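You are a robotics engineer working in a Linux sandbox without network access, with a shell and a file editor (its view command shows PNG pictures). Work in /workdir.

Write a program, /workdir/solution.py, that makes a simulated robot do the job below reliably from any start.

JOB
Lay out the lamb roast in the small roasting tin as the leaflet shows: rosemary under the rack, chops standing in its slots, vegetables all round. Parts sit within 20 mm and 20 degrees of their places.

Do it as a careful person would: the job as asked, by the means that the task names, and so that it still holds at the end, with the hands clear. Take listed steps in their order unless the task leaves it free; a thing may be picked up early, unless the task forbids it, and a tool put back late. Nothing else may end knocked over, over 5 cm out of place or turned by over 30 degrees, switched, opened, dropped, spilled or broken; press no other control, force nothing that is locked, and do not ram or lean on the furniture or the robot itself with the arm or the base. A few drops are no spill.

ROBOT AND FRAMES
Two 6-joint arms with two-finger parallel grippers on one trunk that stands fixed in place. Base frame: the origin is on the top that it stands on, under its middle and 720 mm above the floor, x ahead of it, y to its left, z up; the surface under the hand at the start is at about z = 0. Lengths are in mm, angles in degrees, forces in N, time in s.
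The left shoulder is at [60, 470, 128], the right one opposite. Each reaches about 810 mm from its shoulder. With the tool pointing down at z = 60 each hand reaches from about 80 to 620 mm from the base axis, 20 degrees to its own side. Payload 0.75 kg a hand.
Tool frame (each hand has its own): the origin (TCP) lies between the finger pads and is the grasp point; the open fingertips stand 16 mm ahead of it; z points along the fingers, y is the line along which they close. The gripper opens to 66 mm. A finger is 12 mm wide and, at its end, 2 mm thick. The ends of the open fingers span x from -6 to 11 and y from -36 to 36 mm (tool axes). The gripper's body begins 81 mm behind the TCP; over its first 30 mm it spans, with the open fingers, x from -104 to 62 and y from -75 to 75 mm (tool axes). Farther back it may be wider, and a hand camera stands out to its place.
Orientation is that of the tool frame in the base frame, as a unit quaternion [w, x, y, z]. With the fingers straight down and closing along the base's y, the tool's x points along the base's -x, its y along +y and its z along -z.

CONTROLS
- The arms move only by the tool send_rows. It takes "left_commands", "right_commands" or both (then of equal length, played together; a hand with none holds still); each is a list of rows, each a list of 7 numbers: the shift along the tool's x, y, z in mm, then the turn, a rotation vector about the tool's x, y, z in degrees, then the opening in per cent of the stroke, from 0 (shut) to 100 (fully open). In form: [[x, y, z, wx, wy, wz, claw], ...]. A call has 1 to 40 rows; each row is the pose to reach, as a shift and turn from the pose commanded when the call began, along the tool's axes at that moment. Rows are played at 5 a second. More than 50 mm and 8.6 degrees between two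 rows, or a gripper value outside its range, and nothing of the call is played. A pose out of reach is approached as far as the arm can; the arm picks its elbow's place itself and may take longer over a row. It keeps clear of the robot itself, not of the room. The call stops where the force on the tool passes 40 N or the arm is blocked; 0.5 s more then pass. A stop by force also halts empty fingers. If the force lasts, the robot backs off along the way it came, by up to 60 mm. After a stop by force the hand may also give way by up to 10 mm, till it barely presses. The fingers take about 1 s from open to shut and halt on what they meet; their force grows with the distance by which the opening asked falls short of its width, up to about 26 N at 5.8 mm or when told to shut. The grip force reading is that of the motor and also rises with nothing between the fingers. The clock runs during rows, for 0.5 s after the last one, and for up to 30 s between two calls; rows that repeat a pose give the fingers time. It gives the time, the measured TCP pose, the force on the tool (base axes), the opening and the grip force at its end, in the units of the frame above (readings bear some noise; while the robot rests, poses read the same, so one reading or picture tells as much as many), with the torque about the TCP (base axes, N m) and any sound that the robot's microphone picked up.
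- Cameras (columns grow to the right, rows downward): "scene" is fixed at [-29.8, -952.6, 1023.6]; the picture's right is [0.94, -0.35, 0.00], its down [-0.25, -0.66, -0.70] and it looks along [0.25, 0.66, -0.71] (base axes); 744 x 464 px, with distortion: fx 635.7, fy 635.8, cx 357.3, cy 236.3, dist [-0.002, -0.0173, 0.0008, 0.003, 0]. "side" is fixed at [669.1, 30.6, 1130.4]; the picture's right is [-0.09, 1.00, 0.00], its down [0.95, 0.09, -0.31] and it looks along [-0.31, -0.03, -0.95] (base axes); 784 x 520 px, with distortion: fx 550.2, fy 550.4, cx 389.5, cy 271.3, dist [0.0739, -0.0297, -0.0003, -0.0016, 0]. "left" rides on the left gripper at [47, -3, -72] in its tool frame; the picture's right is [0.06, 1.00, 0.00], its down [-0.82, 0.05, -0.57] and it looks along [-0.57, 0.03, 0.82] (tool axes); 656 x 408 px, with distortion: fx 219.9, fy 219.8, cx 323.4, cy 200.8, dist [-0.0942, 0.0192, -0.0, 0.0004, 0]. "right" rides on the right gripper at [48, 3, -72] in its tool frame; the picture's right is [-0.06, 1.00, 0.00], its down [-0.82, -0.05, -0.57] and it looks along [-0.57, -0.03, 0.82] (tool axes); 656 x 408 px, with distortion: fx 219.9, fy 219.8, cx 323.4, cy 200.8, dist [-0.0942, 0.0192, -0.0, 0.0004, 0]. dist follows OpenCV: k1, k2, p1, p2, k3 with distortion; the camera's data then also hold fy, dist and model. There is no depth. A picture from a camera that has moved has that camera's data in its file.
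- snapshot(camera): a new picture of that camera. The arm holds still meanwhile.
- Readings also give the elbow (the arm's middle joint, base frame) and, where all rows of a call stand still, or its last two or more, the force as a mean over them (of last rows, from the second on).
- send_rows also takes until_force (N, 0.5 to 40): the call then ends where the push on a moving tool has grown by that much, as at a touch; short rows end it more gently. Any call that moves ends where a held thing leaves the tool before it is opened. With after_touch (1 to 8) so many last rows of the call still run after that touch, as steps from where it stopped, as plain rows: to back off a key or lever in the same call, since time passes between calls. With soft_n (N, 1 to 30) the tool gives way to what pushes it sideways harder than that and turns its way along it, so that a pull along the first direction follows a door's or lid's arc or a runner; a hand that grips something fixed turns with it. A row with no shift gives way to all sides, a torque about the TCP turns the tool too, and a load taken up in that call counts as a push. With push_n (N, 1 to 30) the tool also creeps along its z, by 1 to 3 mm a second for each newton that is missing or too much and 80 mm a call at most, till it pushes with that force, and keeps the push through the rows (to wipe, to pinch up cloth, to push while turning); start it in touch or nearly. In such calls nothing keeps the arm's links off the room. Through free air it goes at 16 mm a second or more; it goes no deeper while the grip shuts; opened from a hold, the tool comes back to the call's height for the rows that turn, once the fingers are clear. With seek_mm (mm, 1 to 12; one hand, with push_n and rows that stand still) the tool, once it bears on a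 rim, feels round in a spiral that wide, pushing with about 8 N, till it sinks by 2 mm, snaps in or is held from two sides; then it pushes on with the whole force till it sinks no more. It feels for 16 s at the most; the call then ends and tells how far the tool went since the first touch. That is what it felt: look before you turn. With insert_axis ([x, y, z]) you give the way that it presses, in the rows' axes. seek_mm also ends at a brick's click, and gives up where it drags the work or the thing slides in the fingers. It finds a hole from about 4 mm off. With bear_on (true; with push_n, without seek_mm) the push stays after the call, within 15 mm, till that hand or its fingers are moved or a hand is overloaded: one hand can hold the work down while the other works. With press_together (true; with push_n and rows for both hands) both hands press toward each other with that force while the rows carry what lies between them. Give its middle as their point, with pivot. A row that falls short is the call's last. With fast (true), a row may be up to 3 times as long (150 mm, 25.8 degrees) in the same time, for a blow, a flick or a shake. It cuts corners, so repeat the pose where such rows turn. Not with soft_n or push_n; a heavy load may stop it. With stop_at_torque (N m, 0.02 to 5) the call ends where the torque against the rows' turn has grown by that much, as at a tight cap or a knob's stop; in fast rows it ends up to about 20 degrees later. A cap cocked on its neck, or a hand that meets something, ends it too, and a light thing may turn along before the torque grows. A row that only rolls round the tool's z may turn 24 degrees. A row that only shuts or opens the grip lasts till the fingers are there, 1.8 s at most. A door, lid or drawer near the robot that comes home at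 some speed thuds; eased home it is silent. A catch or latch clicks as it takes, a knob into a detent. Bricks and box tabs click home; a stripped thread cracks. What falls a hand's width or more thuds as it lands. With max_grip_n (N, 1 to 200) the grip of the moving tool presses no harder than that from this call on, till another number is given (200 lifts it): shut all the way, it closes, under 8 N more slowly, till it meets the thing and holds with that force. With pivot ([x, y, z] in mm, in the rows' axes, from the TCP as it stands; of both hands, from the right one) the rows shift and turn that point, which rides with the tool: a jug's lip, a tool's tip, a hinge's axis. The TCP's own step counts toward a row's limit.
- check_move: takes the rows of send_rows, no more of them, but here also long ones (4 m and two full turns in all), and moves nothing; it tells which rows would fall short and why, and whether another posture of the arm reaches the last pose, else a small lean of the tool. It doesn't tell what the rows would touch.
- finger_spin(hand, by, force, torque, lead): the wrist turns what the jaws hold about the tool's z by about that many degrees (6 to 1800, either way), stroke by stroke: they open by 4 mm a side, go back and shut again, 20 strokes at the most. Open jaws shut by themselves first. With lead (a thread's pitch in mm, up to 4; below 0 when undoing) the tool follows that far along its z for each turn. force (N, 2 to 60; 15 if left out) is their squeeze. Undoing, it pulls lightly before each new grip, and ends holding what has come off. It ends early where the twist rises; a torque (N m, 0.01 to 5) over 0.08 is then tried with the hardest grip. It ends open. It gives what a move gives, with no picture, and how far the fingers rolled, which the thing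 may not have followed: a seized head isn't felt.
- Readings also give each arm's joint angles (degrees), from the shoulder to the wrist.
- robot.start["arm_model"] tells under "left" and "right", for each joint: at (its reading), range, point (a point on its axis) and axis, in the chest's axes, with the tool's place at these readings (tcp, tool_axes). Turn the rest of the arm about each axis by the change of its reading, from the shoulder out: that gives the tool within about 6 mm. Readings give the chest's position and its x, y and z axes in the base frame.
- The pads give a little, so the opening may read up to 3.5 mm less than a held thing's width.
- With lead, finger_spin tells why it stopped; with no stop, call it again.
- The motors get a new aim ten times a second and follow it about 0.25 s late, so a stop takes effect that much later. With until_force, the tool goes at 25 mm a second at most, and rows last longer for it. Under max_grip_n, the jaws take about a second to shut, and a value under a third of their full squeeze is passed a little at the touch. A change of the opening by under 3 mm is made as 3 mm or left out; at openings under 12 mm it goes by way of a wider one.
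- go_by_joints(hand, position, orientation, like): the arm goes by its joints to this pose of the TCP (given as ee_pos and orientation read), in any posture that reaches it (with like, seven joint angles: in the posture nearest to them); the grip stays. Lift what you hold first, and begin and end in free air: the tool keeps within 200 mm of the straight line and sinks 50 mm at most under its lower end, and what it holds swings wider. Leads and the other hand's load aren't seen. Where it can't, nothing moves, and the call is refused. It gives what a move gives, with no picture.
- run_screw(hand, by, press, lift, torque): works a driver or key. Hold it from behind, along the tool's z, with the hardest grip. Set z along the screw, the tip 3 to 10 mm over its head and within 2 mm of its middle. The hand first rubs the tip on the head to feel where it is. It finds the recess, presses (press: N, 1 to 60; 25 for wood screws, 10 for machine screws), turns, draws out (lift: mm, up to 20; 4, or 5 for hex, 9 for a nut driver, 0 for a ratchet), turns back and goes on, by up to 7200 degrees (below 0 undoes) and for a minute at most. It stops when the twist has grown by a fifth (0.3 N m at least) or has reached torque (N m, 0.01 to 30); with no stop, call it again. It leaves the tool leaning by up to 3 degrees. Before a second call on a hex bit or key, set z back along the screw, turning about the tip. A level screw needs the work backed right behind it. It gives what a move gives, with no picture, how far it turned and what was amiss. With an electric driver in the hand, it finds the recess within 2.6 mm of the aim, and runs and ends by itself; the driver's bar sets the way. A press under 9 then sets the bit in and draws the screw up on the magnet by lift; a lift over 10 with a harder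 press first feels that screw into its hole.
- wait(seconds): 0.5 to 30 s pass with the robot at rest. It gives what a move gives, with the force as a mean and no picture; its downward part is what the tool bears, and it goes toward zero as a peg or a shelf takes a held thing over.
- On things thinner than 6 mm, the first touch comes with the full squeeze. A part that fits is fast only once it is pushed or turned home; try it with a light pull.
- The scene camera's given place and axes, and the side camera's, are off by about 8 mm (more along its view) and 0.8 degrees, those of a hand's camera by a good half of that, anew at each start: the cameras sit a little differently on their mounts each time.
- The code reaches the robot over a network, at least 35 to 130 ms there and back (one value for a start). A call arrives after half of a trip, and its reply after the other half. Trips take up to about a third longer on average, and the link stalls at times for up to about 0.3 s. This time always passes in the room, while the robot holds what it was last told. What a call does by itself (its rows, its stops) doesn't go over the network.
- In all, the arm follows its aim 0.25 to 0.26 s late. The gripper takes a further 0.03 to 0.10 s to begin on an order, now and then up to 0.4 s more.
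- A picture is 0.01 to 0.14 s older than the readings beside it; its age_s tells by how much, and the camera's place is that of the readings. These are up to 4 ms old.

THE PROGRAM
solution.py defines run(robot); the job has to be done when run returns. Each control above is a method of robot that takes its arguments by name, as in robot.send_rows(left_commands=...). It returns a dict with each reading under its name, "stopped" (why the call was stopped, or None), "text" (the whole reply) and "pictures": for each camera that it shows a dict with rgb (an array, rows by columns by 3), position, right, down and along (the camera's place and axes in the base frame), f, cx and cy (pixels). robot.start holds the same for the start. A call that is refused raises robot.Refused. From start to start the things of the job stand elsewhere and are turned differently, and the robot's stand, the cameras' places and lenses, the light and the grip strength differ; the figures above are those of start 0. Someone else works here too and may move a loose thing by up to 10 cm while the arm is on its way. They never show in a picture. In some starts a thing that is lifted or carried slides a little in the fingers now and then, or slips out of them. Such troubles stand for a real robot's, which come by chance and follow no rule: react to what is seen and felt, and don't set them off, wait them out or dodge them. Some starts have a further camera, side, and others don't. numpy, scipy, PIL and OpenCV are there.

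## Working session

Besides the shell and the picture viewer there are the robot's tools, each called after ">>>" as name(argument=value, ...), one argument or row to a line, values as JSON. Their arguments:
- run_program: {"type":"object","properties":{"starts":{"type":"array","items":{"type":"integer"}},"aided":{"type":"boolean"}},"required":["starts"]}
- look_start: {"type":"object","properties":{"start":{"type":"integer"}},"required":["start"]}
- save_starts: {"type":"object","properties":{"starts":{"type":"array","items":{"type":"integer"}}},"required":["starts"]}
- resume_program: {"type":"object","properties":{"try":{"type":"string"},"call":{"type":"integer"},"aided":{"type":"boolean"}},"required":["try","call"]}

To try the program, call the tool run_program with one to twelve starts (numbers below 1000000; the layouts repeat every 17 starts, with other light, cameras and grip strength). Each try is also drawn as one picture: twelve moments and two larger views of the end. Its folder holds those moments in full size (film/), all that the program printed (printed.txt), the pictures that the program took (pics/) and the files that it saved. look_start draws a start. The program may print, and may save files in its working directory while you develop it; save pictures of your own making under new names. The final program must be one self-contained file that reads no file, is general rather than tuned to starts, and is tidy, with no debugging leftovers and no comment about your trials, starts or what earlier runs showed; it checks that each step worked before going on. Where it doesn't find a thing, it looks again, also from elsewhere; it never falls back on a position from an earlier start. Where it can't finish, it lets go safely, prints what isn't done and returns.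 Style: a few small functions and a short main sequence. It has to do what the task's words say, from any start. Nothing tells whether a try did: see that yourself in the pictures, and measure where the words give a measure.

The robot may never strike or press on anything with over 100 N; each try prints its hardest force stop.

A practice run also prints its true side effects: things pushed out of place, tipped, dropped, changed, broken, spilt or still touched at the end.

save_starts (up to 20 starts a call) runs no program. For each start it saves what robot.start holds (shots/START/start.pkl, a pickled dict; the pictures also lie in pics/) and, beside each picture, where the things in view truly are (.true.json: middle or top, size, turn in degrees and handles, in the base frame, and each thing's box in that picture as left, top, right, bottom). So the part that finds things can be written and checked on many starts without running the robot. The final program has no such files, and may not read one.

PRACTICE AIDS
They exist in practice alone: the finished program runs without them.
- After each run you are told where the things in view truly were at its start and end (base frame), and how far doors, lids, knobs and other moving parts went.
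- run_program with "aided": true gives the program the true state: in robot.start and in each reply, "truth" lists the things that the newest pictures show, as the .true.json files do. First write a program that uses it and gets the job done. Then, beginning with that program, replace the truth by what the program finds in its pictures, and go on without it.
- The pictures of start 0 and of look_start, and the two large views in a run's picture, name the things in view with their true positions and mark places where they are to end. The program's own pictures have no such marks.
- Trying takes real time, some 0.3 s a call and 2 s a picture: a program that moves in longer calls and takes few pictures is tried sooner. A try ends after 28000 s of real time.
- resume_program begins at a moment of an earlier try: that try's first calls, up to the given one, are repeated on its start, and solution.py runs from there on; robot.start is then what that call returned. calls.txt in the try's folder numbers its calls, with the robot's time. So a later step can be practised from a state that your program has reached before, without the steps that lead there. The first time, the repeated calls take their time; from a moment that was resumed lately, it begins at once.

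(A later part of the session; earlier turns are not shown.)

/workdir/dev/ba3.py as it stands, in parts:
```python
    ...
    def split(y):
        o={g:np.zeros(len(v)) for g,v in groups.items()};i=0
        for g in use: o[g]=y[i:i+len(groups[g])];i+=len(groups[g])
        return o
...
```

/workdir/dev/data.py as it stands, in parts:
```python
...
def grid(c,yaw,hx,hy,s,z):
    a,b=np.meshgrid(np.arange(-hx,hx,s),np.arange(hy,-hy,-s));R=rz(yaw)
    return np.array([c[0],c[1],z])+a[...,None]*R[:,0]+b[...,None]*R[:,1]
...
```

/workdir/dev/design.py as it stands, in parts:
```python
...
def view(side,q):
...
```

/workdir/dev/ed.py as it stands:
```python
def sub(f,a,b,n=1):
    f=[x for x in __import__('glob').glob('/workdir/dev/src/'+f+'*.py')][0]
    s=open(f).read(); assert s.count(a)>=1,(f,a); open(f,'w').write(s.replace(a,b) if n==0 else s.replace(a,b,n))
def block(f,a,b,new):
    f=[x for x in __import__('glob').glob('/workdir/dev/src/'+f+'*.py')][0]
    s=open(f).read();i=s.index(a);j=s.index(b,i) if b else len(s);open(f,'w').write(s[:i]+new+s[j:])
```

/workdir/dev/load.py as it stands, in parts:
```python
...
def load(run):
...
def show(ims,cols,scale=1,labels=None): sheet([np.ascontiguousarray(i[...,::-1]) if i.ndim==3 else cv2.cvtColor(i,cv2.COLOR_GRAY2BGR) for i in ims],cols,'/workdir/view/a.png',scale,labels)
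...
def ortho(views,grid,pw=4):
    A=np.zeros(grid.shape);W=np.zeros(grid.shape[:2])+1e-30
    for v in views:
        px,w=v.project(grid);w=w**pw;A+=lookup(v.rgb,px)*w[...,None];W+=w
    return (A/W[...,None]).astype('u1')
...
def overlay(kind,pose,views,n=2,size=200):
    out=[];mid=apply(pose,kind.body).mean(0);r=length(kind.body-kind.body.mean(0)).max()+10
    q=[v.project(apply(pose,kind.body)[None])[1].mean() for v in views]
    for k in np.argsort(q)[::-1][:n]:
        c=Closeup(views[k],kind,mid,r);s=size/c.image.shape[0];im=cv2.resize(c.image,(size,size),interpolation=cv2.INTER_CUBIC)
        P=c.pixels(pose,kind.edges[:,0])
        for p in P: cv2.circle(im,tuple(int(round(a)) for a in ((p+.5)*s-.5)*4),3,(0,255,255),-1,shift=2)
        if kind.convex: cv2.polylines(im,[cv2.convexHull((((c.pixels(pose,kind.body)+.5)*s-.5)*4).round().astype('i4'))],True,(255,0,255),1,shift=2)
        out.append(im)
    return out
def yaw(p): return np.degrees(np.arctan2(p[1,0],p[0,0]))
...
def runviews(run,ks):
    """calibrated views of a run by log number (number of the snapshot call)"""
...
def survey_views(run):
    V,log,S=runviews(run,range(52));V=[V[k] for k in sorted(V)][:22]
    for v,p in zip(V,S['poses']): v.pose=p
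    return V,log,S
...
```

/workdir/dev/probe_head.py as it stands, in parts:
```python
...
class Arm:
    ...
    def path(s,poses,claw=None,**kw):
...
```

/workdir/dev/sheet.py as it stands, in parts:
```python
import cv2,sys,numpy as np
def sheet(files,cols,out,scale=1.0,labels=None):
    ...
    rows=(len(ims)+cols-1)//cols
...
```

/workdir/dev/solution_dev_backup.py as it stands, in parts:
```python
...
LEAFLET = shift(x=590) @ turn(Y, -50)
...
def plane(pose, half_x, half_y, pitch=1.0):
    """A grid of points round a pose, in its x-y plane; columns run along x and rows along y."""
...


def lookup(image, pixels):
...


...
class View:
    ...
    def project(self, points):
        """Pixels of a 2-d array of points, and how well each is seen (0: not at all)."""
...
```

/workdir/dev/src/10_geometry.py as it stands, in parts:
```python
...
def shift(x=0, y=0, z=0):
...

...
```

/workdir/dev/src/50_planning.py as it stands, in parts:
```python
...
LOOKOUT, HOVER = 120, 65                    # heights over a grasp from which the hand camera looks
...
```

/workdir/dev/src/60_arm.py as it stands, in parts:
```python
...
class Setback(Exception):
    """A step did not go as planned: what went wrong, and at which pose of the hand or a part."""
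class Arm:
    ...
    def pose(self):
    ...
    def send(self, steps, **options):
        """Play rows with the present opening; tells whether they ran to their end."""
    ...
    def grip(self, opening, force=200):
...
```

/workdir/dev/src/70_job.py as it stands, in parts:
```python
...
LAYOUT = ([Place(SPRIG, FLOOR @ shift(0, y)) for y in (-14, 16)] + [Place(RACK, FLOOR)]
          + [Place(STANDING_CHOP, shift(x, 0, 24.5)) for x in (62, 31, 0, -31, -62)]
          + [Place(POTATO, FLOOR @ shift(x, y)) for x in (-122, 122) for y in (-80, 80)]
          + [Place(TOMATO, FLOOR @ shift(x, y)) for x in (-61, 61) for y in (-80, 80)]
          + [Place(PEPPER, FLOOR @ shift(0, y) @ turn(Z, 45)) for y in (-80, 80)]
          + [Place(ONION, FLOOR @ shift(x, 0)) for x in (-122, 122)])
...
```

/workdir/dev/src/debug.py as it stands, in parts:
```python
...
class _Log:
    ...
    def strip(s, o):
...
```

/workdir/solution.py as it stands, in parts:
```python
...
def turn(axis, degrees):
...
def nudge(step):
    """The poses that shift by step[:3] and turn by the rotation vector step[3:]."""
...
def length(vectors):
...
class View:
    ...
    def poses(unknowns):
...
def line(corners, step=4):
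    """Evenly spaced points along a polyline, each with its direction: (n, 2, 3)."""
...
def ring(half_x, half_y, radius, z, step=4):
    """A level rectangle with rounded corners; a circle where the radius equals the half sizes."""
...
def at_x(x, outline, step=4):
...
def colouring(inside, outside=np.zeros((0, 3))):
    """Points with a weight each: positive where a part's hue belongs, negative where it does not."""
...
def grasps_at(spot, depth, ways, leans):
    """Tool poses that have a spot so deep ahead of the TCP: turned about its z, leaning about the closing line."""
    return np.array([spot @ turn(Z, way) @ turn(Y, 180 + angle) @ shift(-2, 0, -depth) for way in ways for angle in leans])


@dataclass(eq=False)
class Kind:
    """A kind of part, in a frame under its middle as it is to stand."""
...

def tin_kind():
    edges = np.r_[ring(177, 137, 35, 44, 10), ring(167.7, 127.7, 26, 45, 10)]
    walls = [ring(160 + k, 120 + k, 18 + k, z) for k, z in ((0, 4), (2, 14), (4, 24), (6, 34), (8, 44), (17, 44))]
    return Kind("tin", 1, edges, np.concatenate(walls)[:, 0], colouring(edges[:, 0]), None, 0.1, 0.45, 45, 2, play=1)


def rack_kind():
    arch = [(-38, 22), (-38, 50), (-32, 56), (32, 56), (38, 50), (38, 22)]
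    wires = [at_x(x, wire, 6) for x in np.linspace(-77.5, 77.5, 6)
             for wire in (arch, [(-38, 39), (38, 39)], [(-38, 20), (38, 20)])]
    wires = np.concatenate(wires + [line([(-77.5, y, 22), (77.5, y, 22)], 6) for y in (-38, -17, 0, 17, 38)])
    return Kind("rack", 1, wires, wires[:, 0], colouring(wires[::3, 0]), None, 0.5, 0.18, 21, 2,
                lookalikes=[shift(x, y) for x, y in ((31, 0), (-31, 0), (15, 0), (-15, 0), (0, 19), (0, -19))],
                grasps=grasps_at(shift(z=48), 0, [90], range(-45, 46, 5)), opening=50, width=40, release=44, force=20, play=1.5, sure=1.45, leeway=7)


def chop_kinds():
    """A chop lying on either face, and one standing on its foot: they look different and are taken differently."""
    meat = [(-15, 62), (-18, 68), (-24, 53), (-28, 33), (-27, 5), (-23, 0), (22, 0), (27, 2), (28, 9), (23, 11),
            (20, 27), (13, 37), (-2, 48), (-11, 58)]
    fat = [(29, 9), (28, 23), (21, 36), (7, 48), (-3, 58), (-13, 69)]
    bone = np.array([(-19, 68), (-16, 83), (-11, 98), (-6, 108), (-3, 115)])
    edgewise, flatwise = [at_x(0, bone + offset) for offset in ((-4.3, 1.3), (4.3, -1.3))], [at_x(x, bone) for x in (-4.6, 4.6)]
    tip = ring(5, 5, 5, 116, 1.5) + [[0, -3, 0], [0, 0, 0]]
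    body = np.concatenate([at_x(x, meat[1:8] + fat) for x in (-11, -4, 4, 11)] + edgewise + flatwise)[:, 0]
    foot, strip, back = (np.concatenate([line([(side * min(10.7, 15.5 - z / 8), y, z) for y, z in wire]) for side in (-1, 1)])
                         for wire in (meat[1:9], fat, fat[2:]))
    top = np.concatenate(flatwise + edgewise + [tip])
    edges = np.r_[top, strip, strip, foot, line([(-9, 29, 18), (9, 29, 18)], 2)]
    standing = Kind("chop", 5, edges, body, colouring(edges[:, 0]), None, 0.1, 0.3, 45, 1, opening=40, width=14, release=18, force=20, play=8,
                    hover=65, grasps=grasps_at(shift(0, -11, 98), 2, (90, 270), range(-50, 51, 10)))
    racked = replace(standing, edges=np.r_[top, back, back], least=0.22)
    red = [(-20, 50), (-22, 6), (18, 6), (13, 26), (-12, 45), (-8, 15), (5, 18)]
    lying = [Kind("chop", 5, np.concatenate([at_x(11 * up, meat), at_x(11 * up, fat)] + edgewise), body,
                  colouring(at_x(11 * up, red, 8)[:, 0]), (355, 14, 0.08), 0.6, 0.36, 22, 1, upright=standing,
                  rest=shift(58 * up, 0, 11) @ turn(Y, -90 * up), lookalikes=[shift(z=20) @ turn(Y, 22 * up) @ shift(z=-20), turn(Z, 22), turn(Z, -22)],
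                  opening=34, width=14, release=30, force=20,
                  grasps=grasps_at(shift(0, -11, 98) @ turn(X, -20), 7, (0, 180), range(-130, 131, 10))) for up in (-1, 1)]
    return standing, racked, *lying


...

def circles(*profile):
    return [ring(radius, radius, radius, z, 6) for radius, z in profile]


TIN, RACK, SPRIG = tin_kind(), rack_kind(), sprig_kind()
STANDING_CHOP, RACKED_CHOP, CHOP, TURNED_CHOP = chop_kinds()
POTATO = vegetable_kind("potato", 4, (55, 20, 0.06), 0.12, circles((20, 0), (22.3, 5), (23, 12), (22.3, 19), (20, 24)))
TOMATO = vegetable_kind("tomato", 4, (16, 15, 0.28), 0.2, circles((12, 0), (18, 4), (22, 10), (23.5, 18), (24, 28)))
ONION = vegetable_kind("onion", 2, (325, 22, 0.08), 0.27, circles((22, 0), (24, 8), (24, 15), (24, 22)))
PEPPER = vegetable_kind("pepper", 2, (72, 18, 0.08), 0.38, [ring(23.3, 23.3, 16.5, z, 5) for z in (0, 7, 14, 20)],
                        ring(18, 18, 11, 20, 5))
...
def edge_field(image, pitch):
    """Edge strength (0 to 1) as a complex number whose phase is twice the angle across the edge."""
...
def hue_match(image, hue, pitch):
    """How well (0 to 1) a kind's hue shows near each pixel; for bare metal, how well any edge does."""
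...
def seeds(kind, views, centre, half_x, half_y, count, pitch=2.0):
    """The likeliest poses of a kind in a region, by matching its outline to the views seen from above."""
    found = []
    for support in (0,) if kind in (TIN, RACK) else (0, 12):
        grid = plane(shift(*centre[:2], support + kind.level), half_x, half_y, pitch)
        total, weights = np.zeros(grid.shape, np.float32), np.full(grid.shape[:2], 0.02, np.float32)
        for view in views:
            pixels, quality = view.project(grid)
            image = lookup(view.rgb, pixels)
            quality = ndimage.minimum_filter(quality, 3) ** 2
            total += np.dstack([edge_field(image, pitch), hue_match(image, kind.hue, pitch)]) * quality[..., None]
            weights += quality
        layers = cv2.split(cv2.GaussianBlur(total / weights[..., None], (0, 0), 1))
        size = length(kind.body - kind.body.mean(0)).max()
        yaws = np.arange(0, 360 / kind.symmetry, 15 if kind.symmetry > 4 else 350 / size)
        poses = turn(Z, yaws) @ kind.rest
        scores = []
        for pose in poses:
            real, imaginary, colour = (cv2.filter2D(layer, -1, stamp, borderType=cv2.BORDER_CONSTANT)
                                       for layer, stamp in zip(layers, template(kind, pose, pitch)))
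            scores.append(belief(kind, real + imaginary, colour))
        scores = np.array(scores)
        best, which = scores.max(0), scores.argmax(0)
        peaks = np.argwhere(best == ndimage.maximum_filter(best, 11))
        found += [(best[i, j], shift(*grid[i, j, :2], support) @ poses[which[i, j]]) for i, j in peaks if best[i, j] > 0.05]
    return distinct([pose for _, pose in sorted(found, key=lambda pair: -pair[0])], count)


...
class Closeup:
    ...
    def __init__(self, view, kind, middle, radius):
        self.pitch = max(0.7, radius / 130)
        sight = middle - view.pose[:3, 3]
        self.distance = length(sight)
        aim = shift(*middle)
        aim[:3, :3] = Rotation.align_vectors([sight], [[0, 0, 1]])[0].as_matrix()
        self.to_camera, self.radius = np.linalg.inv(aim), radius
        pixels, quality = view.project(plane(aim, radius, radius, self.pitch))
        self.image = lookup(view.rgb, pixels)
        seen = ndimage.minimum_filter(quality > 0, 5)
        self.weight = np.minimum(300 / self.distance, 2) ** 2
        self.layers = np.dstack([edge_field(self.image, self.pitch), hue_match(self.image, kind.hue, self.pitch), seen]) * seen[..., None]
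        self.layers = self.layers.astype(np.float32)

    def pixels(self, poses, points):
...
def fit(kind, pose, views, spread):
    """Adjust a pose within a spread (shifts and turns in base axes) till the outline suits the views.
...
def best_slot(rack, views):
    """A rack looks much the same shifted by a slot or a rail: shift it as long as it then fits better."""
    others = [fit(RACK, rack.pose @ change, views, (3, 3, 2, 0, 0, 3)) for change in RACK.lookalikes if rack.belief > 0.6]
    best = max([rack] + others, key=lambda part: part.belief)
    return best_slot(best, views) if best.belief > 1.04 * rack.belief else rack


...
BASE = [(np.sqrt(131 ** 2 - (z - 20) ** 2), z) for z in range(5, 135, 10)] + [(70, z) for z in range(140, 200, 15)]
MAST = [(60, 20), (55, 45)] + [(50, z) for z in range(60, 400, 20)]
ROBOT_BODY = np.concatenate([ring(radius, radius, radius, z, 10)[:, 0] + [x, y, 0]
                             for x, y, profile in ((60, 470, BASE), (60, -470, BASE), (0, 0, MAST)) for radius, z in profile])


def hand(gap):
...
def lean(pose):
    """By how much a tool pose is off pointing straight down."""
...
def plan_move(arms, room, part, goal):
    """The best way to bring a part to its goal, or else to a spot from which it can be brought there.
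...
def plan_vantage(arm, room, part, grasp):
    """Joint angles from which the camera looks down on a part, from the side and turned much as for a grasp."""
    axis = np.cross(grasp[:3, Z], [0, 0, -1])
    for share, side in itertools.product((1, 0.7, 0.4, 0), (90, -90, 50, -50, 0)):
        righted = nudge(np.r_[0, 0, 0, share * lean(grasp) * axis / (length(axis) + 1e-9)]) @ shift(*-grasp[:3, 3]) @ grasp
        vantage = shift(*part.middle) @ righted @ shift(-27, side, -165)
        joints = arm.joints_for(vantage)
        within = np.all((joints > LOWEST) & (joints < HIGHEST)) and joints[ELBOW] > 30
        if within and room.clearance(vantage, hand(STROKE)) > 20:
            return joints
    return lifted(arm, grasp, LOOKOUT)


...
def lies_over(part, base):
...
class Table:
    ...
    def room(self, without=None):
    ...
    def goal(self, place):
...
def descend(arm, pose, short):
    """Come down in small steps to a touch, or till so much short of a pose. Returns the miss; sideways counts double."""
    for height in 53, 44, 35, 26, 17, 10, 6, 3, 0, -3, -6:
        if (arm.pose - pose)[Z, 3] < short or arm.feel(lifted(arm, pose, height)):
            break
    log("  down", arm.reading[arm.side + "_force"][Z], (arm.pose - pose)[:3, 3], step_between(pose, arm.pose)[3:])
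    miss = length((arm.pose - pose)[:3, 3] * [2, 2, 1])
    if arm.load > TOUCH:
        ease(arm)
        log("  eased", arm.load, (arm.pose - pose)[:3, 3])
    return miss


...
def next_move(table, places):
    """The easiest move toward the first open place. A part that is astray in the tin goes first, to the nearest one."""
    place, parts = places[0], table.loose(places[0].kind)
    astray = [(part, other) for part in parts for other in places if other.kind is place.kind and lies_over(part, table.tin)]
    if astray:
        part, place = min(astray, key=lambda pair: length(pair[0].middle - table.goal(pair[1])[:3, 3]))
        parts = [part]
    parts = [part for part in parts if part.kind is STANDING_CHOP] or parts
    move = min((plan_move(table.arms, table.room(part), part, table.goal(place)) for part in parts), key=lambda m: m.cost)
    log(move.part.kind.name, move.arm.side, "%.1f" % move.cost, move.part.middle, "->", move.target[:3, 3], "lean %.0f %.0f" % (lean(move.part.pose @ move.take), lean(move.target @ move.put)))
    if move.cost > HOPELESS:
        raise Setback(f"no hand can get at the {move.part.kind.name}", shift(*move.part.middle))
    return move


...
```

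```bash
cd /workdir/dev; ls ../runs/022_start100 ../runs/022_start100/film; for s in 100 101 102 106 109 110 112 115; do echo $s $(grep -c SETBACK ../runs/022_start$s/lines.txt) $(grep -c wider ../runs/022_start$s/lines.txt) $(grep -cE '^[0-9]+ (sprig|rack|chop|potato|tomato|pepper|onion)' ../runs/022_start$s/lines.txt); done; python t_ins.py 022_start100 022_start101 022_start102 022_start106 022_start109 022_start110 022_start112 022_start115 | head -60
```

```text
../runs/022_start100:
calls.txt
film
film.png
lines.txt
log.pkl
pics
printed.txt
solution.py
state.pkl

../runs/022_start100/film:
00_0s.png
01_41s.png
02_84s.png
03_184s.png
04_258s.png
05_359s.png
06_508s.png
07_699s.png
08_911s.png
09_1123s.png
10_1311s.png
11_1508s.png
100 1 3 28
101 0 0 30
102 0 1 31
106 0 1 29
109 0 0 30
110 0 1 27
112 0 0 27
115 0 1 30
00 280 r lean 0 slot err 1.0 y 4.0 yaw 1 tilt 1 share ['0.8', '0.8'] corr [['0.4', '-2.4'], ['-0.6', '-0.1']] end z -3.7
00 349 r lean 0 slot err 0.0 y -3.0 yaw -3 tilt 2 share ['0.7', '0.6'] corr [['1.4', '1.8'], ['0.', '2.8']] end z -0.8
00 416 r lean 0 slot err 1.0 y -0.0 yaw -1 tilt 1 share ['0.6', '0.5'] corr [['-0.6', '0.1'], ['1.', '-0.4']] end z -2.3
00 485 r lean 0 slot err -1.0 y 2.0 yaw -1 tilt 0 share ['0.5', '0.4'] corr [['0.4', '0.2'], ['0.2', '-1.8']] end z -3.5
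00 584 r lean 0 slot err 0.0 y -2.0 yaw -4 tilt 2 share ['0.4', '0.3'] corr [['-1.7', '-1.5'], ['2.1', '3.4']] end z 0.1
01 216 r lean 0 slot err -1.4 y -3.7 yaw 1 tilt 0 share ['0.8', '0.8'] corr [['-0.9', '0.3'], ['1.9', '-0.6']] end z -0.8
01 284 r lean 10 slot err -0.6 y -3.4 yaw -1 tilt 0 share ['0.5', '0.4'] corr [['0.3', '0.2'], ['-1.6', '-0.2']] end z -0.6
01 380 l lean 0 slot err -1.9 y -1.2 yaw 0 tilt 1 share ['0.6', '0.4'] corr [['-0.4', '1.1'], ['2.2', '-0.1']] end z -2.1
01 473 l lean 10 slot err -2.0 y -0.9 yaw 0 tilt 1 share ['0.4', '0.3'] corr [['-1.7', '0.5'], ['1.6', '-0.4']] end z 0.5
01 571 l lean 0 slot err -2.0 y -2.6 yaw 0 tilt 0 share ['0.4', '0.3'] corr [['-0.4', '0.5'], ['0.3', '-0.4']] end z 0.8
02 215 l lean 0 slot err 1.0 y -3.1 yaw -1 tilt 3 share ['0.7', '0.7'] corr [['2.8', '-0.4'], ['1.', '-1.9']] end z -3.5
02 280 l lean 10 slot err 1.0 y -1.6 yaw 1 tilt 2 share ['0.5', '0.3'] corr [['0.2', '0.7'], ['0.2', '0.7']] end z -3.7
02 351 l lean 10 slot err -1.0 y -2.0 yaw -4 tilt 5 share ['0.5', '0.5'] corr [['-4.3', '0.2'], ['0.7', '0.2']] end z 1.5
02 447 l lean 10 slot err -3.0 y 2.6 yaw 1 tilt 0 share ['0.3', '0.3'] corr [['-0.4', '0.6'], ['0.', '1.5']] end z -3.5
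02 537 l lean 0 slot err -0.1 y -3.9 yaw -1 tilt 3 share ['0.3', '0.2'] corr [['-0.4', '-2.5'], ['3.2', '-1.4']] end z -3.4
06 215 l lean 0 slot err 0.0 y -0.0 yaw -1 tilt 1 share ['0.8', '0.8'] corr [['-1.', '-0.3'], ['2.2', '0.1']] end z -2.5
06 281 l lean 10 slot err -2.0 y -2.0 yaw 3 tilt 0 share ['0.5', '0.3'] corr [['-3.1', '3.8'], ['-0.7', '-5.1']] end z -2.
06 345 l lean 10 slot err -3.0 y -2.0 yaw -1 tilt 0 share ['0.4', '0.3'] corr [['-0.3', '-0.2'], ['-0.3', '0.1']] end z -3.5
06 436 l lean 0 slot err -2.0 y -4.0 yaw -2 tilt 1 share ['0.5', '0.4'] corr [['0.7', '0.2'], ['-0.3', '0.']] end z -1.9
06 530 l lean 10 slot err -1.0 y -1.0 yaw 0 tilt 0 share ['0.2', '0.2'] corr [['1.7', '-0.4'], ['-0.9', '0.3']] end z -2.
09 290 r lean 0 slot err -2.5 y -2.4 yaw 2 tilt 0 share ['0.7', '0.8'] corr [['-0.1', '0.1'], ['-0.6', '-3.8']] end z -5.7
09 359 r lean 0 slot err -3.1 y -0.0 yaw 0 tilt 0 share ['0.7', '0.6'] corr [['0.9', '0.2'], ['-0.8', '3.2']] end z -5.4
09 427 r lean 0 slot err -0.9 y 1.1 yaw 0 tilt 0 share ['0.6', '0.5'] corr [['2.6', '0.9'], ['-0.6', '-0.3']] end z -4.
09 525 r lean 0 slot err -0.7 y 2.4 yaw -1 tilt 0 share ['0.5', '0.4'] corr [['1.1', '0.3'], ['0.1', '-0.2']] end z -3.7
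09 615 r lean 0 slot err 0.5 y 3.6 yaw -1 tilt 0 share ['0.3', '0.3'] corr [['-1.4', '0.2'], ['2.3', '0.1']] end z -3.2
10 223 r lean 0 slot err 1.1 y 0.3 yaw -1 tilt 0 share ['0.7', '0.7'] corr [['2.', '-0.7'], ['-0.2', '0.3']] end z -3.1
10 292 r lean 0 slot err 1.0 y 0.7 yaw -2 tilt 1 share ['0.7', '0.6'] corr [['-3.5', '-1.3'], ['1.2', '0.1']] end z -1.5
10 359 r lean 0 slot err -1.1 y 0.9 yaw 2 tilt 1 share ['0.5', '0.5'] corr [['-0.3', '-1.7'], ['0.9', '0.5']] end z 1.1
10 451 r lean 10 slot err -3.0 y -0.8 yaw -1 tilt 0 share ['0.4', '0.3'] corr [['1.3', '1.4'], ['-3.4', '-0.1']] end z -1.3
10 547 r lean 10 slot err -2.2 y 1.6 yaw -2 tilt 0 share ['0.3', '0.2'] corr [['1.2', '-0.2'], ['0.3', '-0.6']] end z -1.2
12 250 r lean 0 slot err 0.0 y -2.0 yaw -1 tilt 0 share ['0.8', '0.8'] corr [['-0.8', '1.9'], ['0.2', '-0.3']] end z -1.9
12 319 r lean 10 slot err 1.0 y -2.0 yaw -2 tilt 0 share ['0.5', '0.4'] corr [['0.7', '0.2'], ['-0.3', '-0.2']] end z -1.1
12 392 r lean 10 slot err 0.0 y -2.0 yaw 0 tilt 1 share ['0.4', '0.3'] corr [['0.3', '-0.1'], ['0.3', '-0.2']] end z -0.1
12 462 r lean 10 slot err -1.0 y -2.0 yaw 1 tilt 0 share ['0.4', '0.3'] corr [['-0.3', '0.6'], ['1.1', '-1.5']] end z -1.9
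12 554 l lean 0 slot err -1.0 y -2.0 yaw 0 tilt 0 share ['0.4', '0.2'] corr [['-0.6', '-0.8'], ['0.8', '2.3']] end z -2.4
15 215 l lean 0 slot err -2.0 y -1.0 yaw 1 tilt 0 share ['0.6', '0.5'] corr [['-0.9', '-0.1'], ['0.8', '-1.3']] end z -2.1
15 285 l lean 0 slot err 2.0 y 1.0 yaw 1 tilt 1 share ['0.6', '0.5'] corr [['0.1', '-0.5'], ['3.4', '-0.1']] end z -2.6
15 355 r lean 20 slot err 3.0 y 0.0 yaw -3 tilt 1 share ['0.2', '0.2'] corr [['-5.4', '2.4'], ['0.', '0.8']] end z -3.2
15 450 l lean 10 slot err 2.0 y 1.0 yaw -3 tilt 0 share ['0.2', '0.3'] corr [['-2.4', '0.3'], ['4.1', '0.2']] end z -0.8
15 547 l lean 10 slot err 3.0 y 1.0 yaw -1 tilt 0 share ['0.2'] corr [['-1.1', '-1.1']] end z -0.2
```

View /workdir/runs/022_start100/film.png

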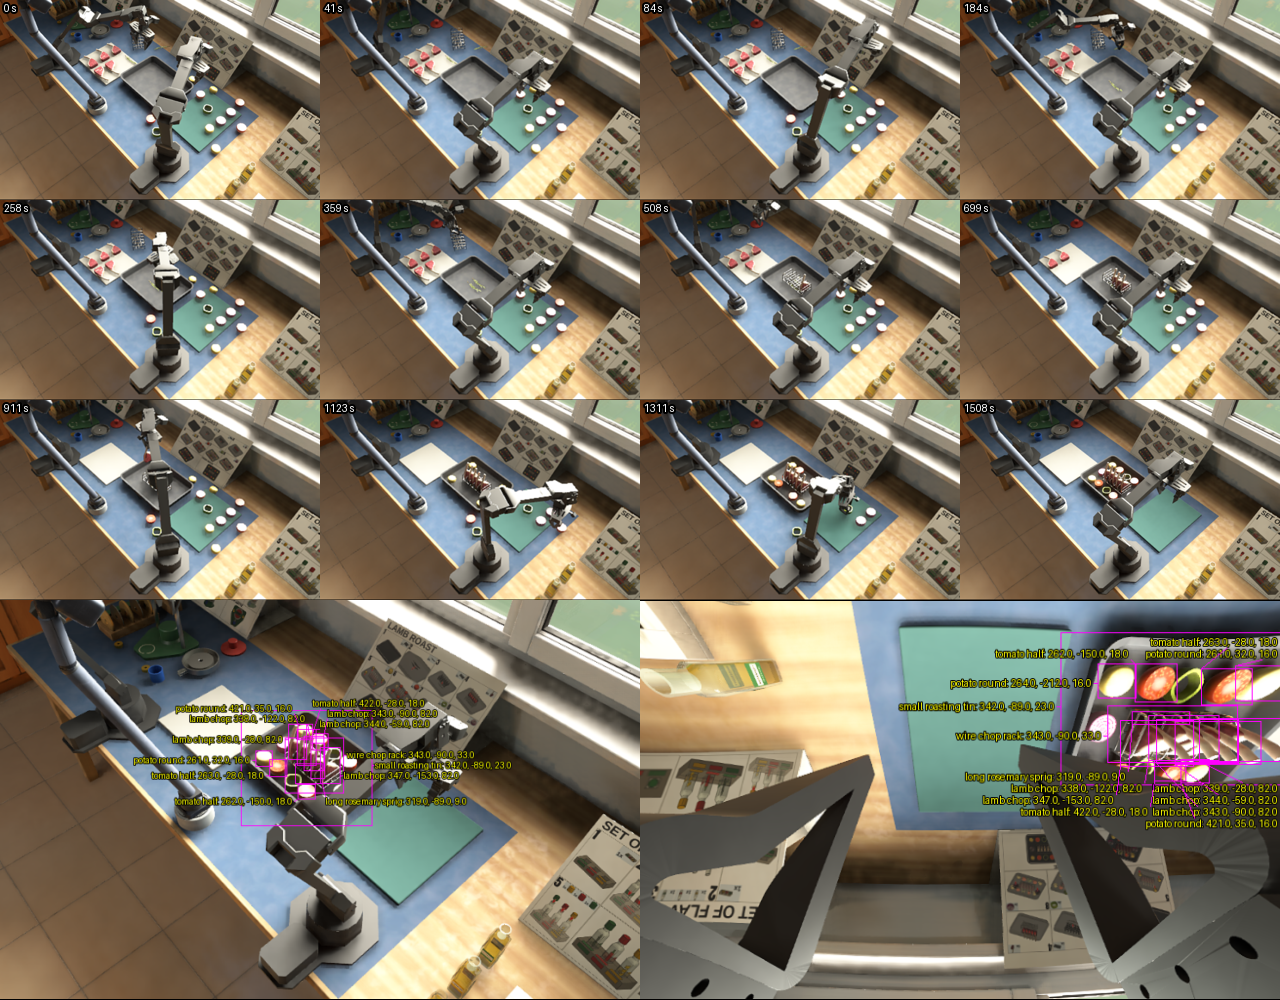

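```bash
cd /workdir/dev; cat > t_end.py <<'E'
from load import *
ims=[]
for run in sys.argv[1:]:
    log=pickle.load(open(f'/workdir/runs/{run}/log.pkl','rb'));ks=[k for k,l in enumerate(log) if l[0]=='snapshot'][-6:]
    V,log,S=runviews(run,ks);tin=[p for n,p,b in S['last'] if n=='tin'][0]
    g=plane(tin@shift(z=25),185,145,1);im=ortho(list(V.values()),g,3)
    im=(255*(im/255)**.7).astype('u1')
    for pl in LAYOUT:
        if pl.kind.convex: cv2.drawMarker(im,(int(185+pl.pose[0,3]),int(145+pl.pose[1,3])),(0,0,255),0,12)
    ims.append(im[::-1])
    out=[]
    for n,p,b in S['last']:
        if n in('pepper','onion'):
            l=np.linalg.inv(tin)@p;out.append('%s(%.0f,%.0f,%.0f%s)'%(n[:2],*l[:3,3],',y%.0f'%(yaw(l)%90) if n=='pepper' else ''))
    print(run,*out)
show(ims,4,1,sys.argv[1:])
E
python t_end.py $(ls ../runs | grep ^022_); grep -n -B12 -A12 SETBACK ../runs/022_start100/lines.txt | cut -c1-170
```

```text
022_start100 on(-121,0,6) pe(3,-77,4,y47) on(124,-5,4) pe(5,75,5,y48)
022_start101 on(121,-1,4) on(-122,-0,5) pe(-4,-77,5,y45) pe(0,82,4,y44)
022_start102 pe(1,82,4,y44) on(122,-0,1) on(-127,5,2) pe(-5,-75,4,y45)
022_start106 pe(3,-78,5,y46) on(121,-3,3) on(-120,-1,4) pe(-0,79,4,y43)
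022_start109 on(-118,-1,6) on(123,-3,3) pe(4,-76,6,y44) pe(0,80,5,y48)
022_start110 on(-122,-1,3) pe(-0,80,4,y48) pe(4,-77,5,y43) on(121,0,4)
022_start112 pe(3,-77,5,y44) pe(-0,81,4,y45) on(-123,-5,5) on(122,-0,3)
022_start115 on(120,2,3) on(-125,-8,5) pe(-4,-78,5,y44) pe(-5,78,5,y45)
26-139   down 2.1 [-0.4 -1.7 -1.7] [0.4 0.6 0.1]
27-140   gap 19.4 8.5
28-143   gap 20.2
29-152   down 8.2 [ 0.1 -1.4  3. ] [ 0.1 -0.2  0.1]
30-154   eased 2.0 [ 0.2 -0.7  3.5]
31-158   see tin 1.58 [-0.2 -0.4 -0.3  0. ] at [340.  -87.8  -2.2] 0.4
32-158   see sprig 3.67 [-4.  -0.3  0.3  1. ] at [356.  -84.    0.8] 1.0
33-158 rack left 1.4 [506.1 281.   29.4] -> [340.4 -88.1   0.6] lean 30 30
34-161   see rack 1.66 [-0.5 -0.9  0.2 -0.8] at [506.6 280.1  -3.5] 1.0
35-163   see rack 1.78 [0.  0.1 0.1 0.8] at [506.5 280.1  -3.4] 1.0
36-172   down 4.8 [-0.6  0.6  0.1] [ 0.1  0.  -0.3]
37-173   gap 34.8 18.5
38:176 SETBACK the left arm was stopped in row 7 (left hand): the held thing left the tool; the commanded pose is now the measured one
39-189   see chop 1.41 [-0.5 -0.4 -0.1  0. ] at [243.5 263.4  22.4] 0.8
40-189   see chop 1.56 [-0.8 -0.5 -0.2  0. ] at [333.3 262.7  24. ] 1.0
41-189   see chop 1.38 [0.  0.1 0.5 0. ] at [235.5 224.1  22.3] 1.0
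42-189   see chop 1.42 [ 0.8  2.2 -1.7 -0. ] at [153.  258.3  21.9] 1.0
43-189   see chop 1.27 [ 0.3 -0.2  0.6  0. ] at [154.5 223.1  21.9] 1.0
44-189   known ti ch ch ch ch ch to to to on pe on pe to po po po po sp sp ra
45-189 rack left 1.5 [503.8 274.9  29.6] -> [340.4 -88.1   0.6] lean 30 30
46-191   see rack 1.87 [ 0.5 -1.   0.1 -0.7] at [504.9 274.9  -3.3] 1.0
47-193   see rack 1.91 [0.3 1.3 0.1 0.1] at [504.  275.8  -3.2] 1.0
48-201   down 2.6 [ 0.8 -0.1  2.3] [-0.1  0.1  0.1]
49-202   gap 34.8 19.2
50-205   gap 34.8
```

View /workdir/view/a.png

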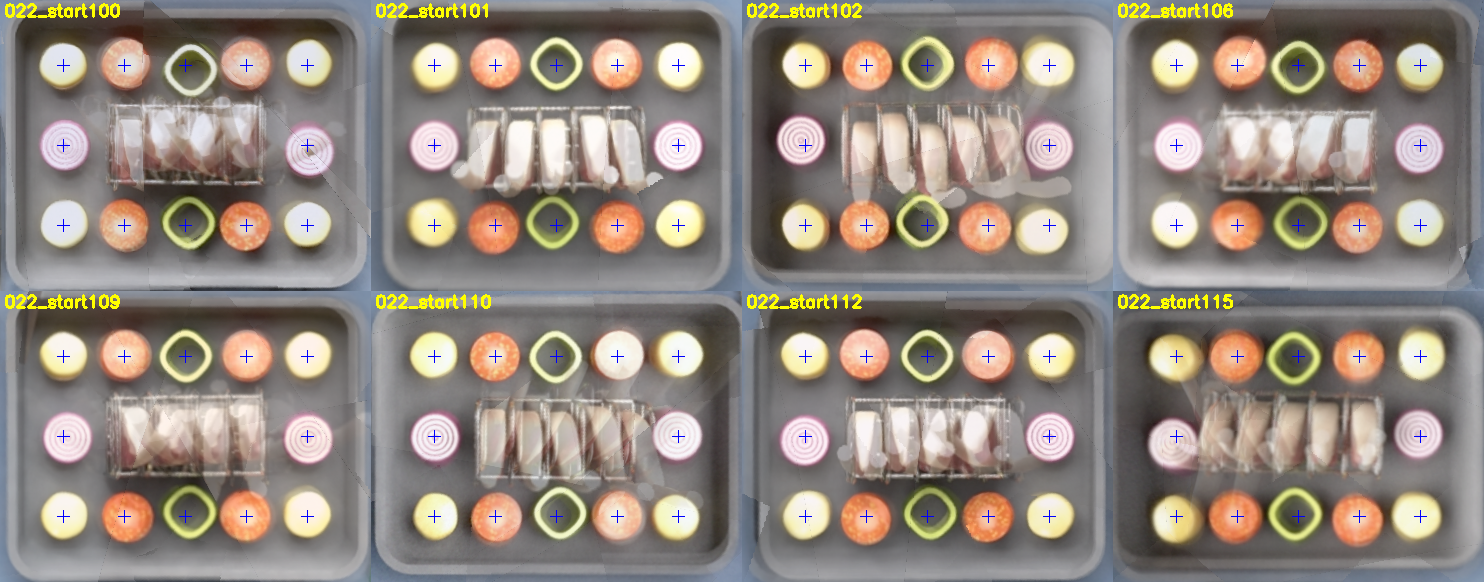

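```bash
cd /workdir/dev; python - <<'E'
from load import *
for d in sorted(glob.glob('/workdir/runs/0*_start*')):
    if not os.path.exists(d+'/lines.txt') or not os.path.exists(d+'/log.pkl'): continue
    log=pickle.load(open(d+'/log.pkl','rb'));L=[l.split() for l in open(d+'/lines.txt') if l.strip()]
    for k,(n,kw,o) in enumerate(log):
        if n=='send_rows' and o.get('stopped') and 'left the tool' in o['stopped']:
            side='left' if 'left_commands' in kw else 'right';mv=[l for l in L if l[0].isdigit() and int(l[0])<=k and len(l)>2 and l[2] in('left','right')]
            print(d[14:],k,mv[-1][:3] if mv else '',o[side+'_ee_pos'],o['stopped'][:22],len(kw[side+'_commands']))
ims=[]
for run in('022_start101','022_start112'):
    V,log,S=survey_views(run);g=plane(LEAFLET@shift(150,-70),160,330,.9)
    q=[v.project(g)[1].mean() for v in V];ims.append(np.ascontiguousarray(lookup(V[np.argmax(q)].rgb,V[np.argmax(q)].project(g)[0]).transpose(1,0,2)[::-1,::-1]))
show(ims,2,1)
E
ls /workdir /workdir/view
```

```text
015_start39 262 ['254', 'chop', 'left'] [356.1, 265.6, 97.4] stopped in row 1 (left 1
016_start42 93 ['80', 'sprig', 'left'] [418.9, 203.4, 76.8] stopped in row 6 (left 6
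017_start51 665 ['642', 'potato', 'right'] [145.9, 128.9, 23.5] stopped in row 3 (righ 3
017_start58 325 ['313', 'chop', 'right'] [131.6, -288.6, 101.8] stopped in row 1 (righ 1
017_start58 965 ['939', 'tomato', 'right'] [263.3, -76.9, 21.9] stopped in row 2 (righ 2
017_start61 744 ['718', 'tomato', 'right'] [253.8, -118.2, 21.6] stopped in row 2 (righ 2
017_start66 66 ['50', 'sprig', 'left'] [351.6, 189.2, 81.3] stopped in row 5 (left 6
018_start82 661 ['636', 'tomato', 'right'] [245.3, 115.3, 21.6] stopped in row 2 (righ 2
019_start88 866 ['840', 'tomato', 'right'] [355.3, 19.6, 21.7] stopped in row 2 (righ 2
022_start100 173 ['158', 'rack', 'left'] [506.6, 277.6, 107.8] stopped in row 7 (left 7
/workdir:
__pycache__
dev
pics
runs
shots
solution.py
start0
view

/workdir/view:
a.png
b.png
```

View /workdir/view/a.png

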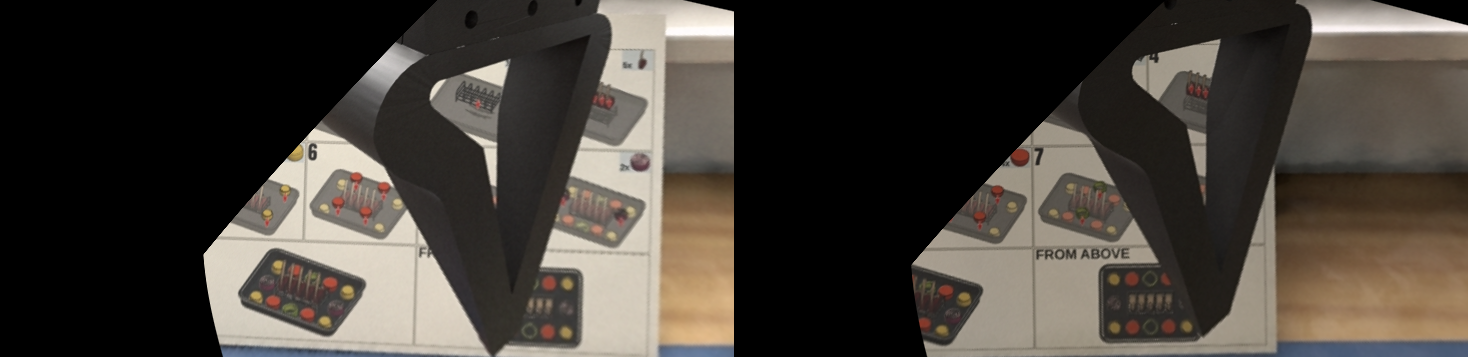

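```bash
cd /workdir/dev; cat build.py; awk 'length>120 && $0 !~ /^ *log\(/ {print FILENAME": "FNR": "length}' src/[0-9]*.py; python -m pyflakes --version 2>&1 | head -1
```

```text
import sys
open('/workdir/solution.py','w').write(''.join(open('/workdir/dev/src/'+n+'.py').read() for n in sys.argv[1:]).rstrip()+'\n')
src/30_parts.py: 32: 123
src/30_parts.py: 80: 149
src/30_parts.py: 89: 128
src/30_parts.py: 92: 126
src/30_parts.py: 96: 142
src/30_parts.py: 102: 152
src/30_parts.py: 104: 123
src/30_parts.py: 117: 128
src/30_parts.py: 120: 122
src/30_parts.py: 131: 123
src/40_finding.py: 64: 124
src/40_finding.py: 106: 138
src/40_finding.py: 179: 122
src/50_planning.py: 15: 126
src/50_planning.py: 138: 123
src/70_job.py: 215: 121
src/70_job.py: 338: 125
src/70_job.py: 343: 122
python3.13: No module named pyflakes
```

```bash
cd /workdir/dev; python - <<'E'
from ed import *
sub('30','''    return np.array([spot @ turn(Z, way) @ turn(Y, 180 + angle) @ shift(-2, 0, -depth) for way in ways for angle in leans])
''','''    return np.array([spot @ turn(Z, way) @ turn(Y, 180 + angle) @ shift(-2, 0, -depth)
                     for way in ways for angle in leans])
''')
block('30','def tin_kind():','def circles(','''def tin_kind():
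    edges = np.r_[ring(177, 137, 35, 44, 10), ring(167.7, 127.7, 26, 45, 10)]
    walls = [ring(160 + k, 120 + k, 18 + k, z) for k, z in ((0, 4), (2, 14), (4, 24), (6, 34), (8, 44), (17, 44))]
    return Kind("tin", 1, edges, np.concatenate(walls)[:, 0], colouring(edges[:, 0]),
                hue=None, share=0.1, least=0.45, level=45, symmetry=2, play=1)


def rack_kind():
    arch = [(-38, 22), (-38, 50), (-32, 56), (32, 56), (38, 50), (38, 22)]
    dividers = [at_x(x, wire, 6) for x in np.linspace(-77.5, 77.5, 6)
                for wire in (arch, [(-38, 39), (38, 39)], [(-38, 20), (38, 20)])]
    wires = np.concatenate(dividers + [line([(-77.5, y, 22), (77.5, y, 22)], 6) for y in (-38, -17, 0, 17, 38)])
    return Kind("rack", 1, wires, wires[:, 0], colouring(wires[::3, 0]),
                hue=None, share=0.5, least=0.18, level=21, symmetry=2, play=1.5, sure=1.45, leeway=7,
                lookalikes=[shift(x, y) for x, y in ((31, 0), (-31, 0), (15, 0), (-15, 0), (0, 19), (0, -19))],
                grasps=grasps_at(shift(z=48), 0, [90], range(-45, 46, 5)), opening=50, width=40, release=44, force=20)


def chop_kinds():
    """A chop standing free, in the rack, and lying on either face: they look different and are taken differently."""
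    meat = [(-15, 62), (-18, 68), (-24, 53), (-28, 33), (-27, 5), (-23, 0), (22, 0), (27, 2), (28, 9), (23, 11),
            (20, 27), (13, 37), (-2, 48), (-11, 58)]
    red = [(-20, 50), (-22, 6), (18, 6), (13, 26), (-12, 45), (-8, 15), (5, 18)]
    fat = [(29, 9), (28, 23), (21, 36), (7, 48), (-3, 58), (-13, 69)]
    bone = np.array([(-19, 68), (-16, 83), (-11, 98), (-6, 108), (-3, 115)])
    edgewise = [at_x(0, bone + offset) for offset in ((-4.3, 1.3), (4.3, -1.3))]
    flatwise = [at_x(x, bone) for x in (-4.6, 4.6)]
    top = np.concatenate(flatwise + edgewise + [ring(5, 5, 5, 116, 1.5) + [[0, -3, 0], [0, 0, 0]]])
    body = np.concatenate([at_x(x, meat[1:8] + fat) for x in (-11, -4, 4, 11)] + edgewise + flatwise)[:, 0]
    handle = shift(0, -11, 98)

    def both_faces(outline):
        return np.concatenate([line([(side * min(10.7, 15.5 - z / 8), y, z) for y, z in outline]) for side in (-1, 1)])

    def lying(up):
        return Kind("chop", 5, np.concatenate([at_x(11 * up, meat), at_x(11 * up, fat)] + edgewise), body,
                    colouring(at_x(11 * up, red, 8)[:, 0]),
                    hue=(355, 14, 0.08), share=0.6, least=0.36, level=22, symmetry=1,
                    upright=standing, rest=shift(58 * up, 0, 11) @ turn(Y, -90 * up),
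                    lookalikes=[shift(z=20) @ turn(Y, 22 * up) @ shift(z=-20), turn(Z, 22), turn(Z, -22)],
                    grasps=grasps_at(handle @ turn(X, -20), 7, (0, 180), range(-130, 131, 10)),
                    opening=34, width=14, release=30, force=20)

    edges = np.r_[top, both_faces(fat), both_faces(fat), both_faces(meat[1:9]), line([(-9, 29, 18), (9, 29, 18)], 2)]
    standing = Kind("chop", 5, edges, body, colouring(edges[:, 0]),
                    hue=None, share=0.1, least=0.3, level=45, symmetry=1, play=8, hover=65,
                    grasps=grasps_at(handle, 2, (90, 270), range(-50, 51, 10)),
                    opening=40, width=14, release=18, force=20)
    racked = replace(standing, edges=np.r_[top, both_faces(fat[2:]), both_faces(fat[2:])], least=0.22)
    return standing, racked, lying(-1), lying(1)


def sprig_kind():
    stalk = line([(-55, 4, 4), (-35, -1, 4), (-5, -6, 4), (25, -2, 4), (52, 6, 4)])
    stem, leafy = stalk[:4], stalk[5:]
    needles = [np.stack([leafy[:, 0] + [0, 5 * side, 1], leafy[:, 1] @ turn(Z, -15 * side)[:3, :3]], 1)
               for side in (-1, 1)]
    green, body, round_it = (np.concatenate([leafy[:, 0] + [0, y, z] for y in (-width, width)])
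                             for width, z in ((3.5, 1), (8, 4), (16, 0)))
    plain = np.concatenate([round_it] + [stem[:2, 0], [(60, 8, 4), (63, 9, 4)]] * 4)
    over, back = shift(0, -6, 9) @ turn(X, 180), shift(17, -6) @ turn(Z, 180)
    grasps = np.concatenate([grasps_at(shift(x, 0, 1), 16, (0, 180), range(-50, 51, 5)) for x in (0, -20, 22)])
    return Kind("sprig", 2, np.concatenate([stem] * 3 + needles), np.r_[stalk[:, 0] * [1, 1, 0], body],
                colouring(green, plain), hue=(80, 30, 0.08), share=1, least=0.1, level=5, symmetry=1, hover=25,
                lookalikes=[over, back, back @ over], grasps=grasps, opening=44, width=26, release=32, force=4)


def vegetable_kind(name, count, hue, share, rings, inner=None):
    """A round piece from its rings, bottom to top; or a hollow, squarish one with an inner rim."""
    body, top = np.concatenate(rings)[:, 0], rings[-1]
    height = top[0, 0, Z]
    tilts = [shift(z=height / 2) @ turn(Z, way) @ turn(Y, 40) @ turn(Z, -way) @ shift(z=-height / 2)
             for way in range(0, 360, 72)]
    if inner is None:
        edges, coloured, symmetry, ways = top, body[::3] * [.92, .92, 1], 24, [0]
    else:
        edges, coloured, symmetry, ways = np.r_[top, inner], top[:, 0] * [.88, .88, 1], 4, [0, 45]
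    return Kind(name, count, edges, body, colouring(coloured),
                hue=hue, share=share, least=0.48, level=height, symmetry=symmetry, convex=True, lookalikes=tilts,
                grasps=grasps_at(shift(z=height / 2 + 2), 7, ways, range(-45, 46, 5)), opening=64, width=55, release=57)


''')
sub('40','''        found += [(best[i, j], shift(*grid[i, j, :2], support) @ poses[which[i, j]]) for i, j in peaks if best[i, j] > 0.05]
''','''        found += [(best[i, j], shift(*grid[i, j, :2], support) @ poses[which[i, j]])
                  for i, j in peaks if best[i, j] > 0.05]
''')
sub('40','''        self.image = lookup(view.rgb, pixels)
        seen = ndimage.minimum_filter(quality > 0, 5)
        self.weight = np.minimum(300 / self.distance, 2) ** 2
        self.layers = np.dstack([edge_field(self.image, self.pitch), hue_match(self.image, kind.hue, self.pitch), seen]) * seen[..., None]
        self.layers = self.layers.astype(np.float32)
''','''        image, seen = lookup(view.rgb, pixels), ndimage.minimum_filter(quality > 0, 5)
        layers = np.dstack([edge_field(image, self.pitch), hue_match(image, kind.hue, self.pitch), seen])
        self.layers = (layers * seen[..., None]).astype(np.float32)
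        self.weight = np.minimum(300 / self.distance, 2) ** 2
''')
sub('40','''    others = [fit(RACK, rack.pose @ change, views, (3, 3, 2, 0, 0, 3)) for change in RACK.lookalikes if rack.belief > 0.6]
    best = max([rack] + others, key=lambda part: part.belief)
''','''    if rack.belief <= 0.6:
        return rack
    best = max((fit(RACK, rack.pose @ change, views, (3, 3, 2, 0, 0, 3)) for change in RACK.lookalikes),
               key=lambda part: part.belief)
''')
sub('50','''                             for x, y, profile in ((60, 470, BASE), (60, -470, BASE), (0, 0, MAST)) for radius, z in profile])
''','''                             for x, y, profile in ((60, 470, BASE), (60, -470, BASE), (0, 0, MAST))
                             for radius, z in profile])
''')
sub('50','''        righted = nudge(np.r_[0, 0, 0, share * lean(grasp) * axis / (length(axis) + 1e-9)]) @ shift(*-grasp[:3, 3]) @ grasp
        vantage = shift(*part.middle) @ righted @ shift(-27, side, -165)
''','''        righting = nudge(np.r_[0, 0, 0, share * lean(grasp) * axis / (length(axis) + 1e-9)])
        vantage = shift(*part.middle) @ righting @ shift(*-grasp[:3, 3]) @ grasp @ shift(-27, side, -165)
''')
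sub('70','''    """Come down in small steps to a touch, or till so much short of a pose. Returns the miss; sideways counts double."""''',
'''    """Come down in small steps to a touch, or to so much short of a pose. Returns the miss; sideways counts double."""''')
sub('70','''    astray = [(part, other) for part in parts for other in places if other.kind is place.kind and lies_over(part, table.tin)]
''','''    astray = [(part, other) for part in parts if lies_over(part, table.tin)
              for other in places if other.kind is place.kind]
''')
sub('70','''    move = min((plan_move(table.arms, table.room(part), part, table.goal(place)) for part in parts), key=lambda m: m.cost)
''','''    move = min((plan_move(table.arms, table.room(part), part, table.goal(place)) for part in parts),
               key=lambda move: move.cost)
''')
E
sed -i 's/c.image.shape\[0\];im=cv2.resize(c.image,/c_image.shape[0];im=cv2.resize(c_image,/; s/c=Closeup(views\[k\],kind,mid,r);/c=Closeup(views[k],kind,mid,r);c_image=lookup(views[k].rgb,views[k].project(plane(np.linalg.inv(c.to_camera),r,r,c.pitch))[0]);/' load.py
awk 'length>120 && $0 !~ /^ *log\(/ {print FILENAME": "FNR": "length}' src/[0-9]*.py
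cat > final.sh <<'E'
cd /workdir/dev; python build.py 10_geometry 20_views 30_parts 40_finding 50_planning 60_arm 70_job; sed -i '/^ *log(/d' ../solution.py; python -m py_compile ../solution.py; wc -l ../solution.py
E
python - <<'E'
import glob,numpy as np,dataclasses
def load(d):
    g={'__name__':'__main__'}
    for f in sorted(glob.glob(d+'/[0-9]*.py')): exec(compile(open(f).read(),f,'exec'),g)
    return g
a,b=load('/workdir/dev/src'),load('/workdir/dev/bak/src_022')
for n in 'TIN RACK SPRIG STANDING_CHOP RACKED_CHOP CHOP TURNED_CHOP POTATO TOMATO ONION PEPPER'.split():
    for f in dataclasses.fields(a[n]):
        x,y=getattr(a[n],f.name),getattr(b[n],f.name)
        if f.name=='upright': assert (x is None)==(y is None); continue
        if not np.array_equal(np.array(x),np.array(y)): print('differs',n,f.name)
print('same')
E
```

```text
same
```

```bash
cd /workdir/dev; cat > src/faults.py <<'E'


_take, _rise, _F = take, rise, dict(kind=None, n={})
def take(table, move):
    _F["kind"] = move.part.kind
    return _take(table, move)
def rise(arm, height):
    _rise(arm, height)
    kind, _F["kind"] = _F["kind"], None
    if kind and arm.holds and height == HOVER:
        name = ("standing" if kind is STANDING_CHOP else kind.name); n = _F["n"][name] = _F["n"].get(name, 0) + 1
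        plan = dict(sprig=(2,), chop=(1, 4), standing=(2, 5), tomato=(1, 3), onion=(1,), pepper=(2,), potato=(2,))
        if n in plan.get(name, ()):
            log("DROP", name, arm.pose[:3, 3]); arm.opening = min(66, arm.gap + 8); arm.send(np.zeros((3, 6))); arm.grip(0); arm.holds = False
            raise Setback("drop " + name, arm.pose)
E
python build.py 10_geometry 20_views 30_parts 40_finding 50_planning 60_arm 70_job debug faults; mkdir -p bak/src_023; cp src/*.py bak/src_023
```

```text
(no output)
```

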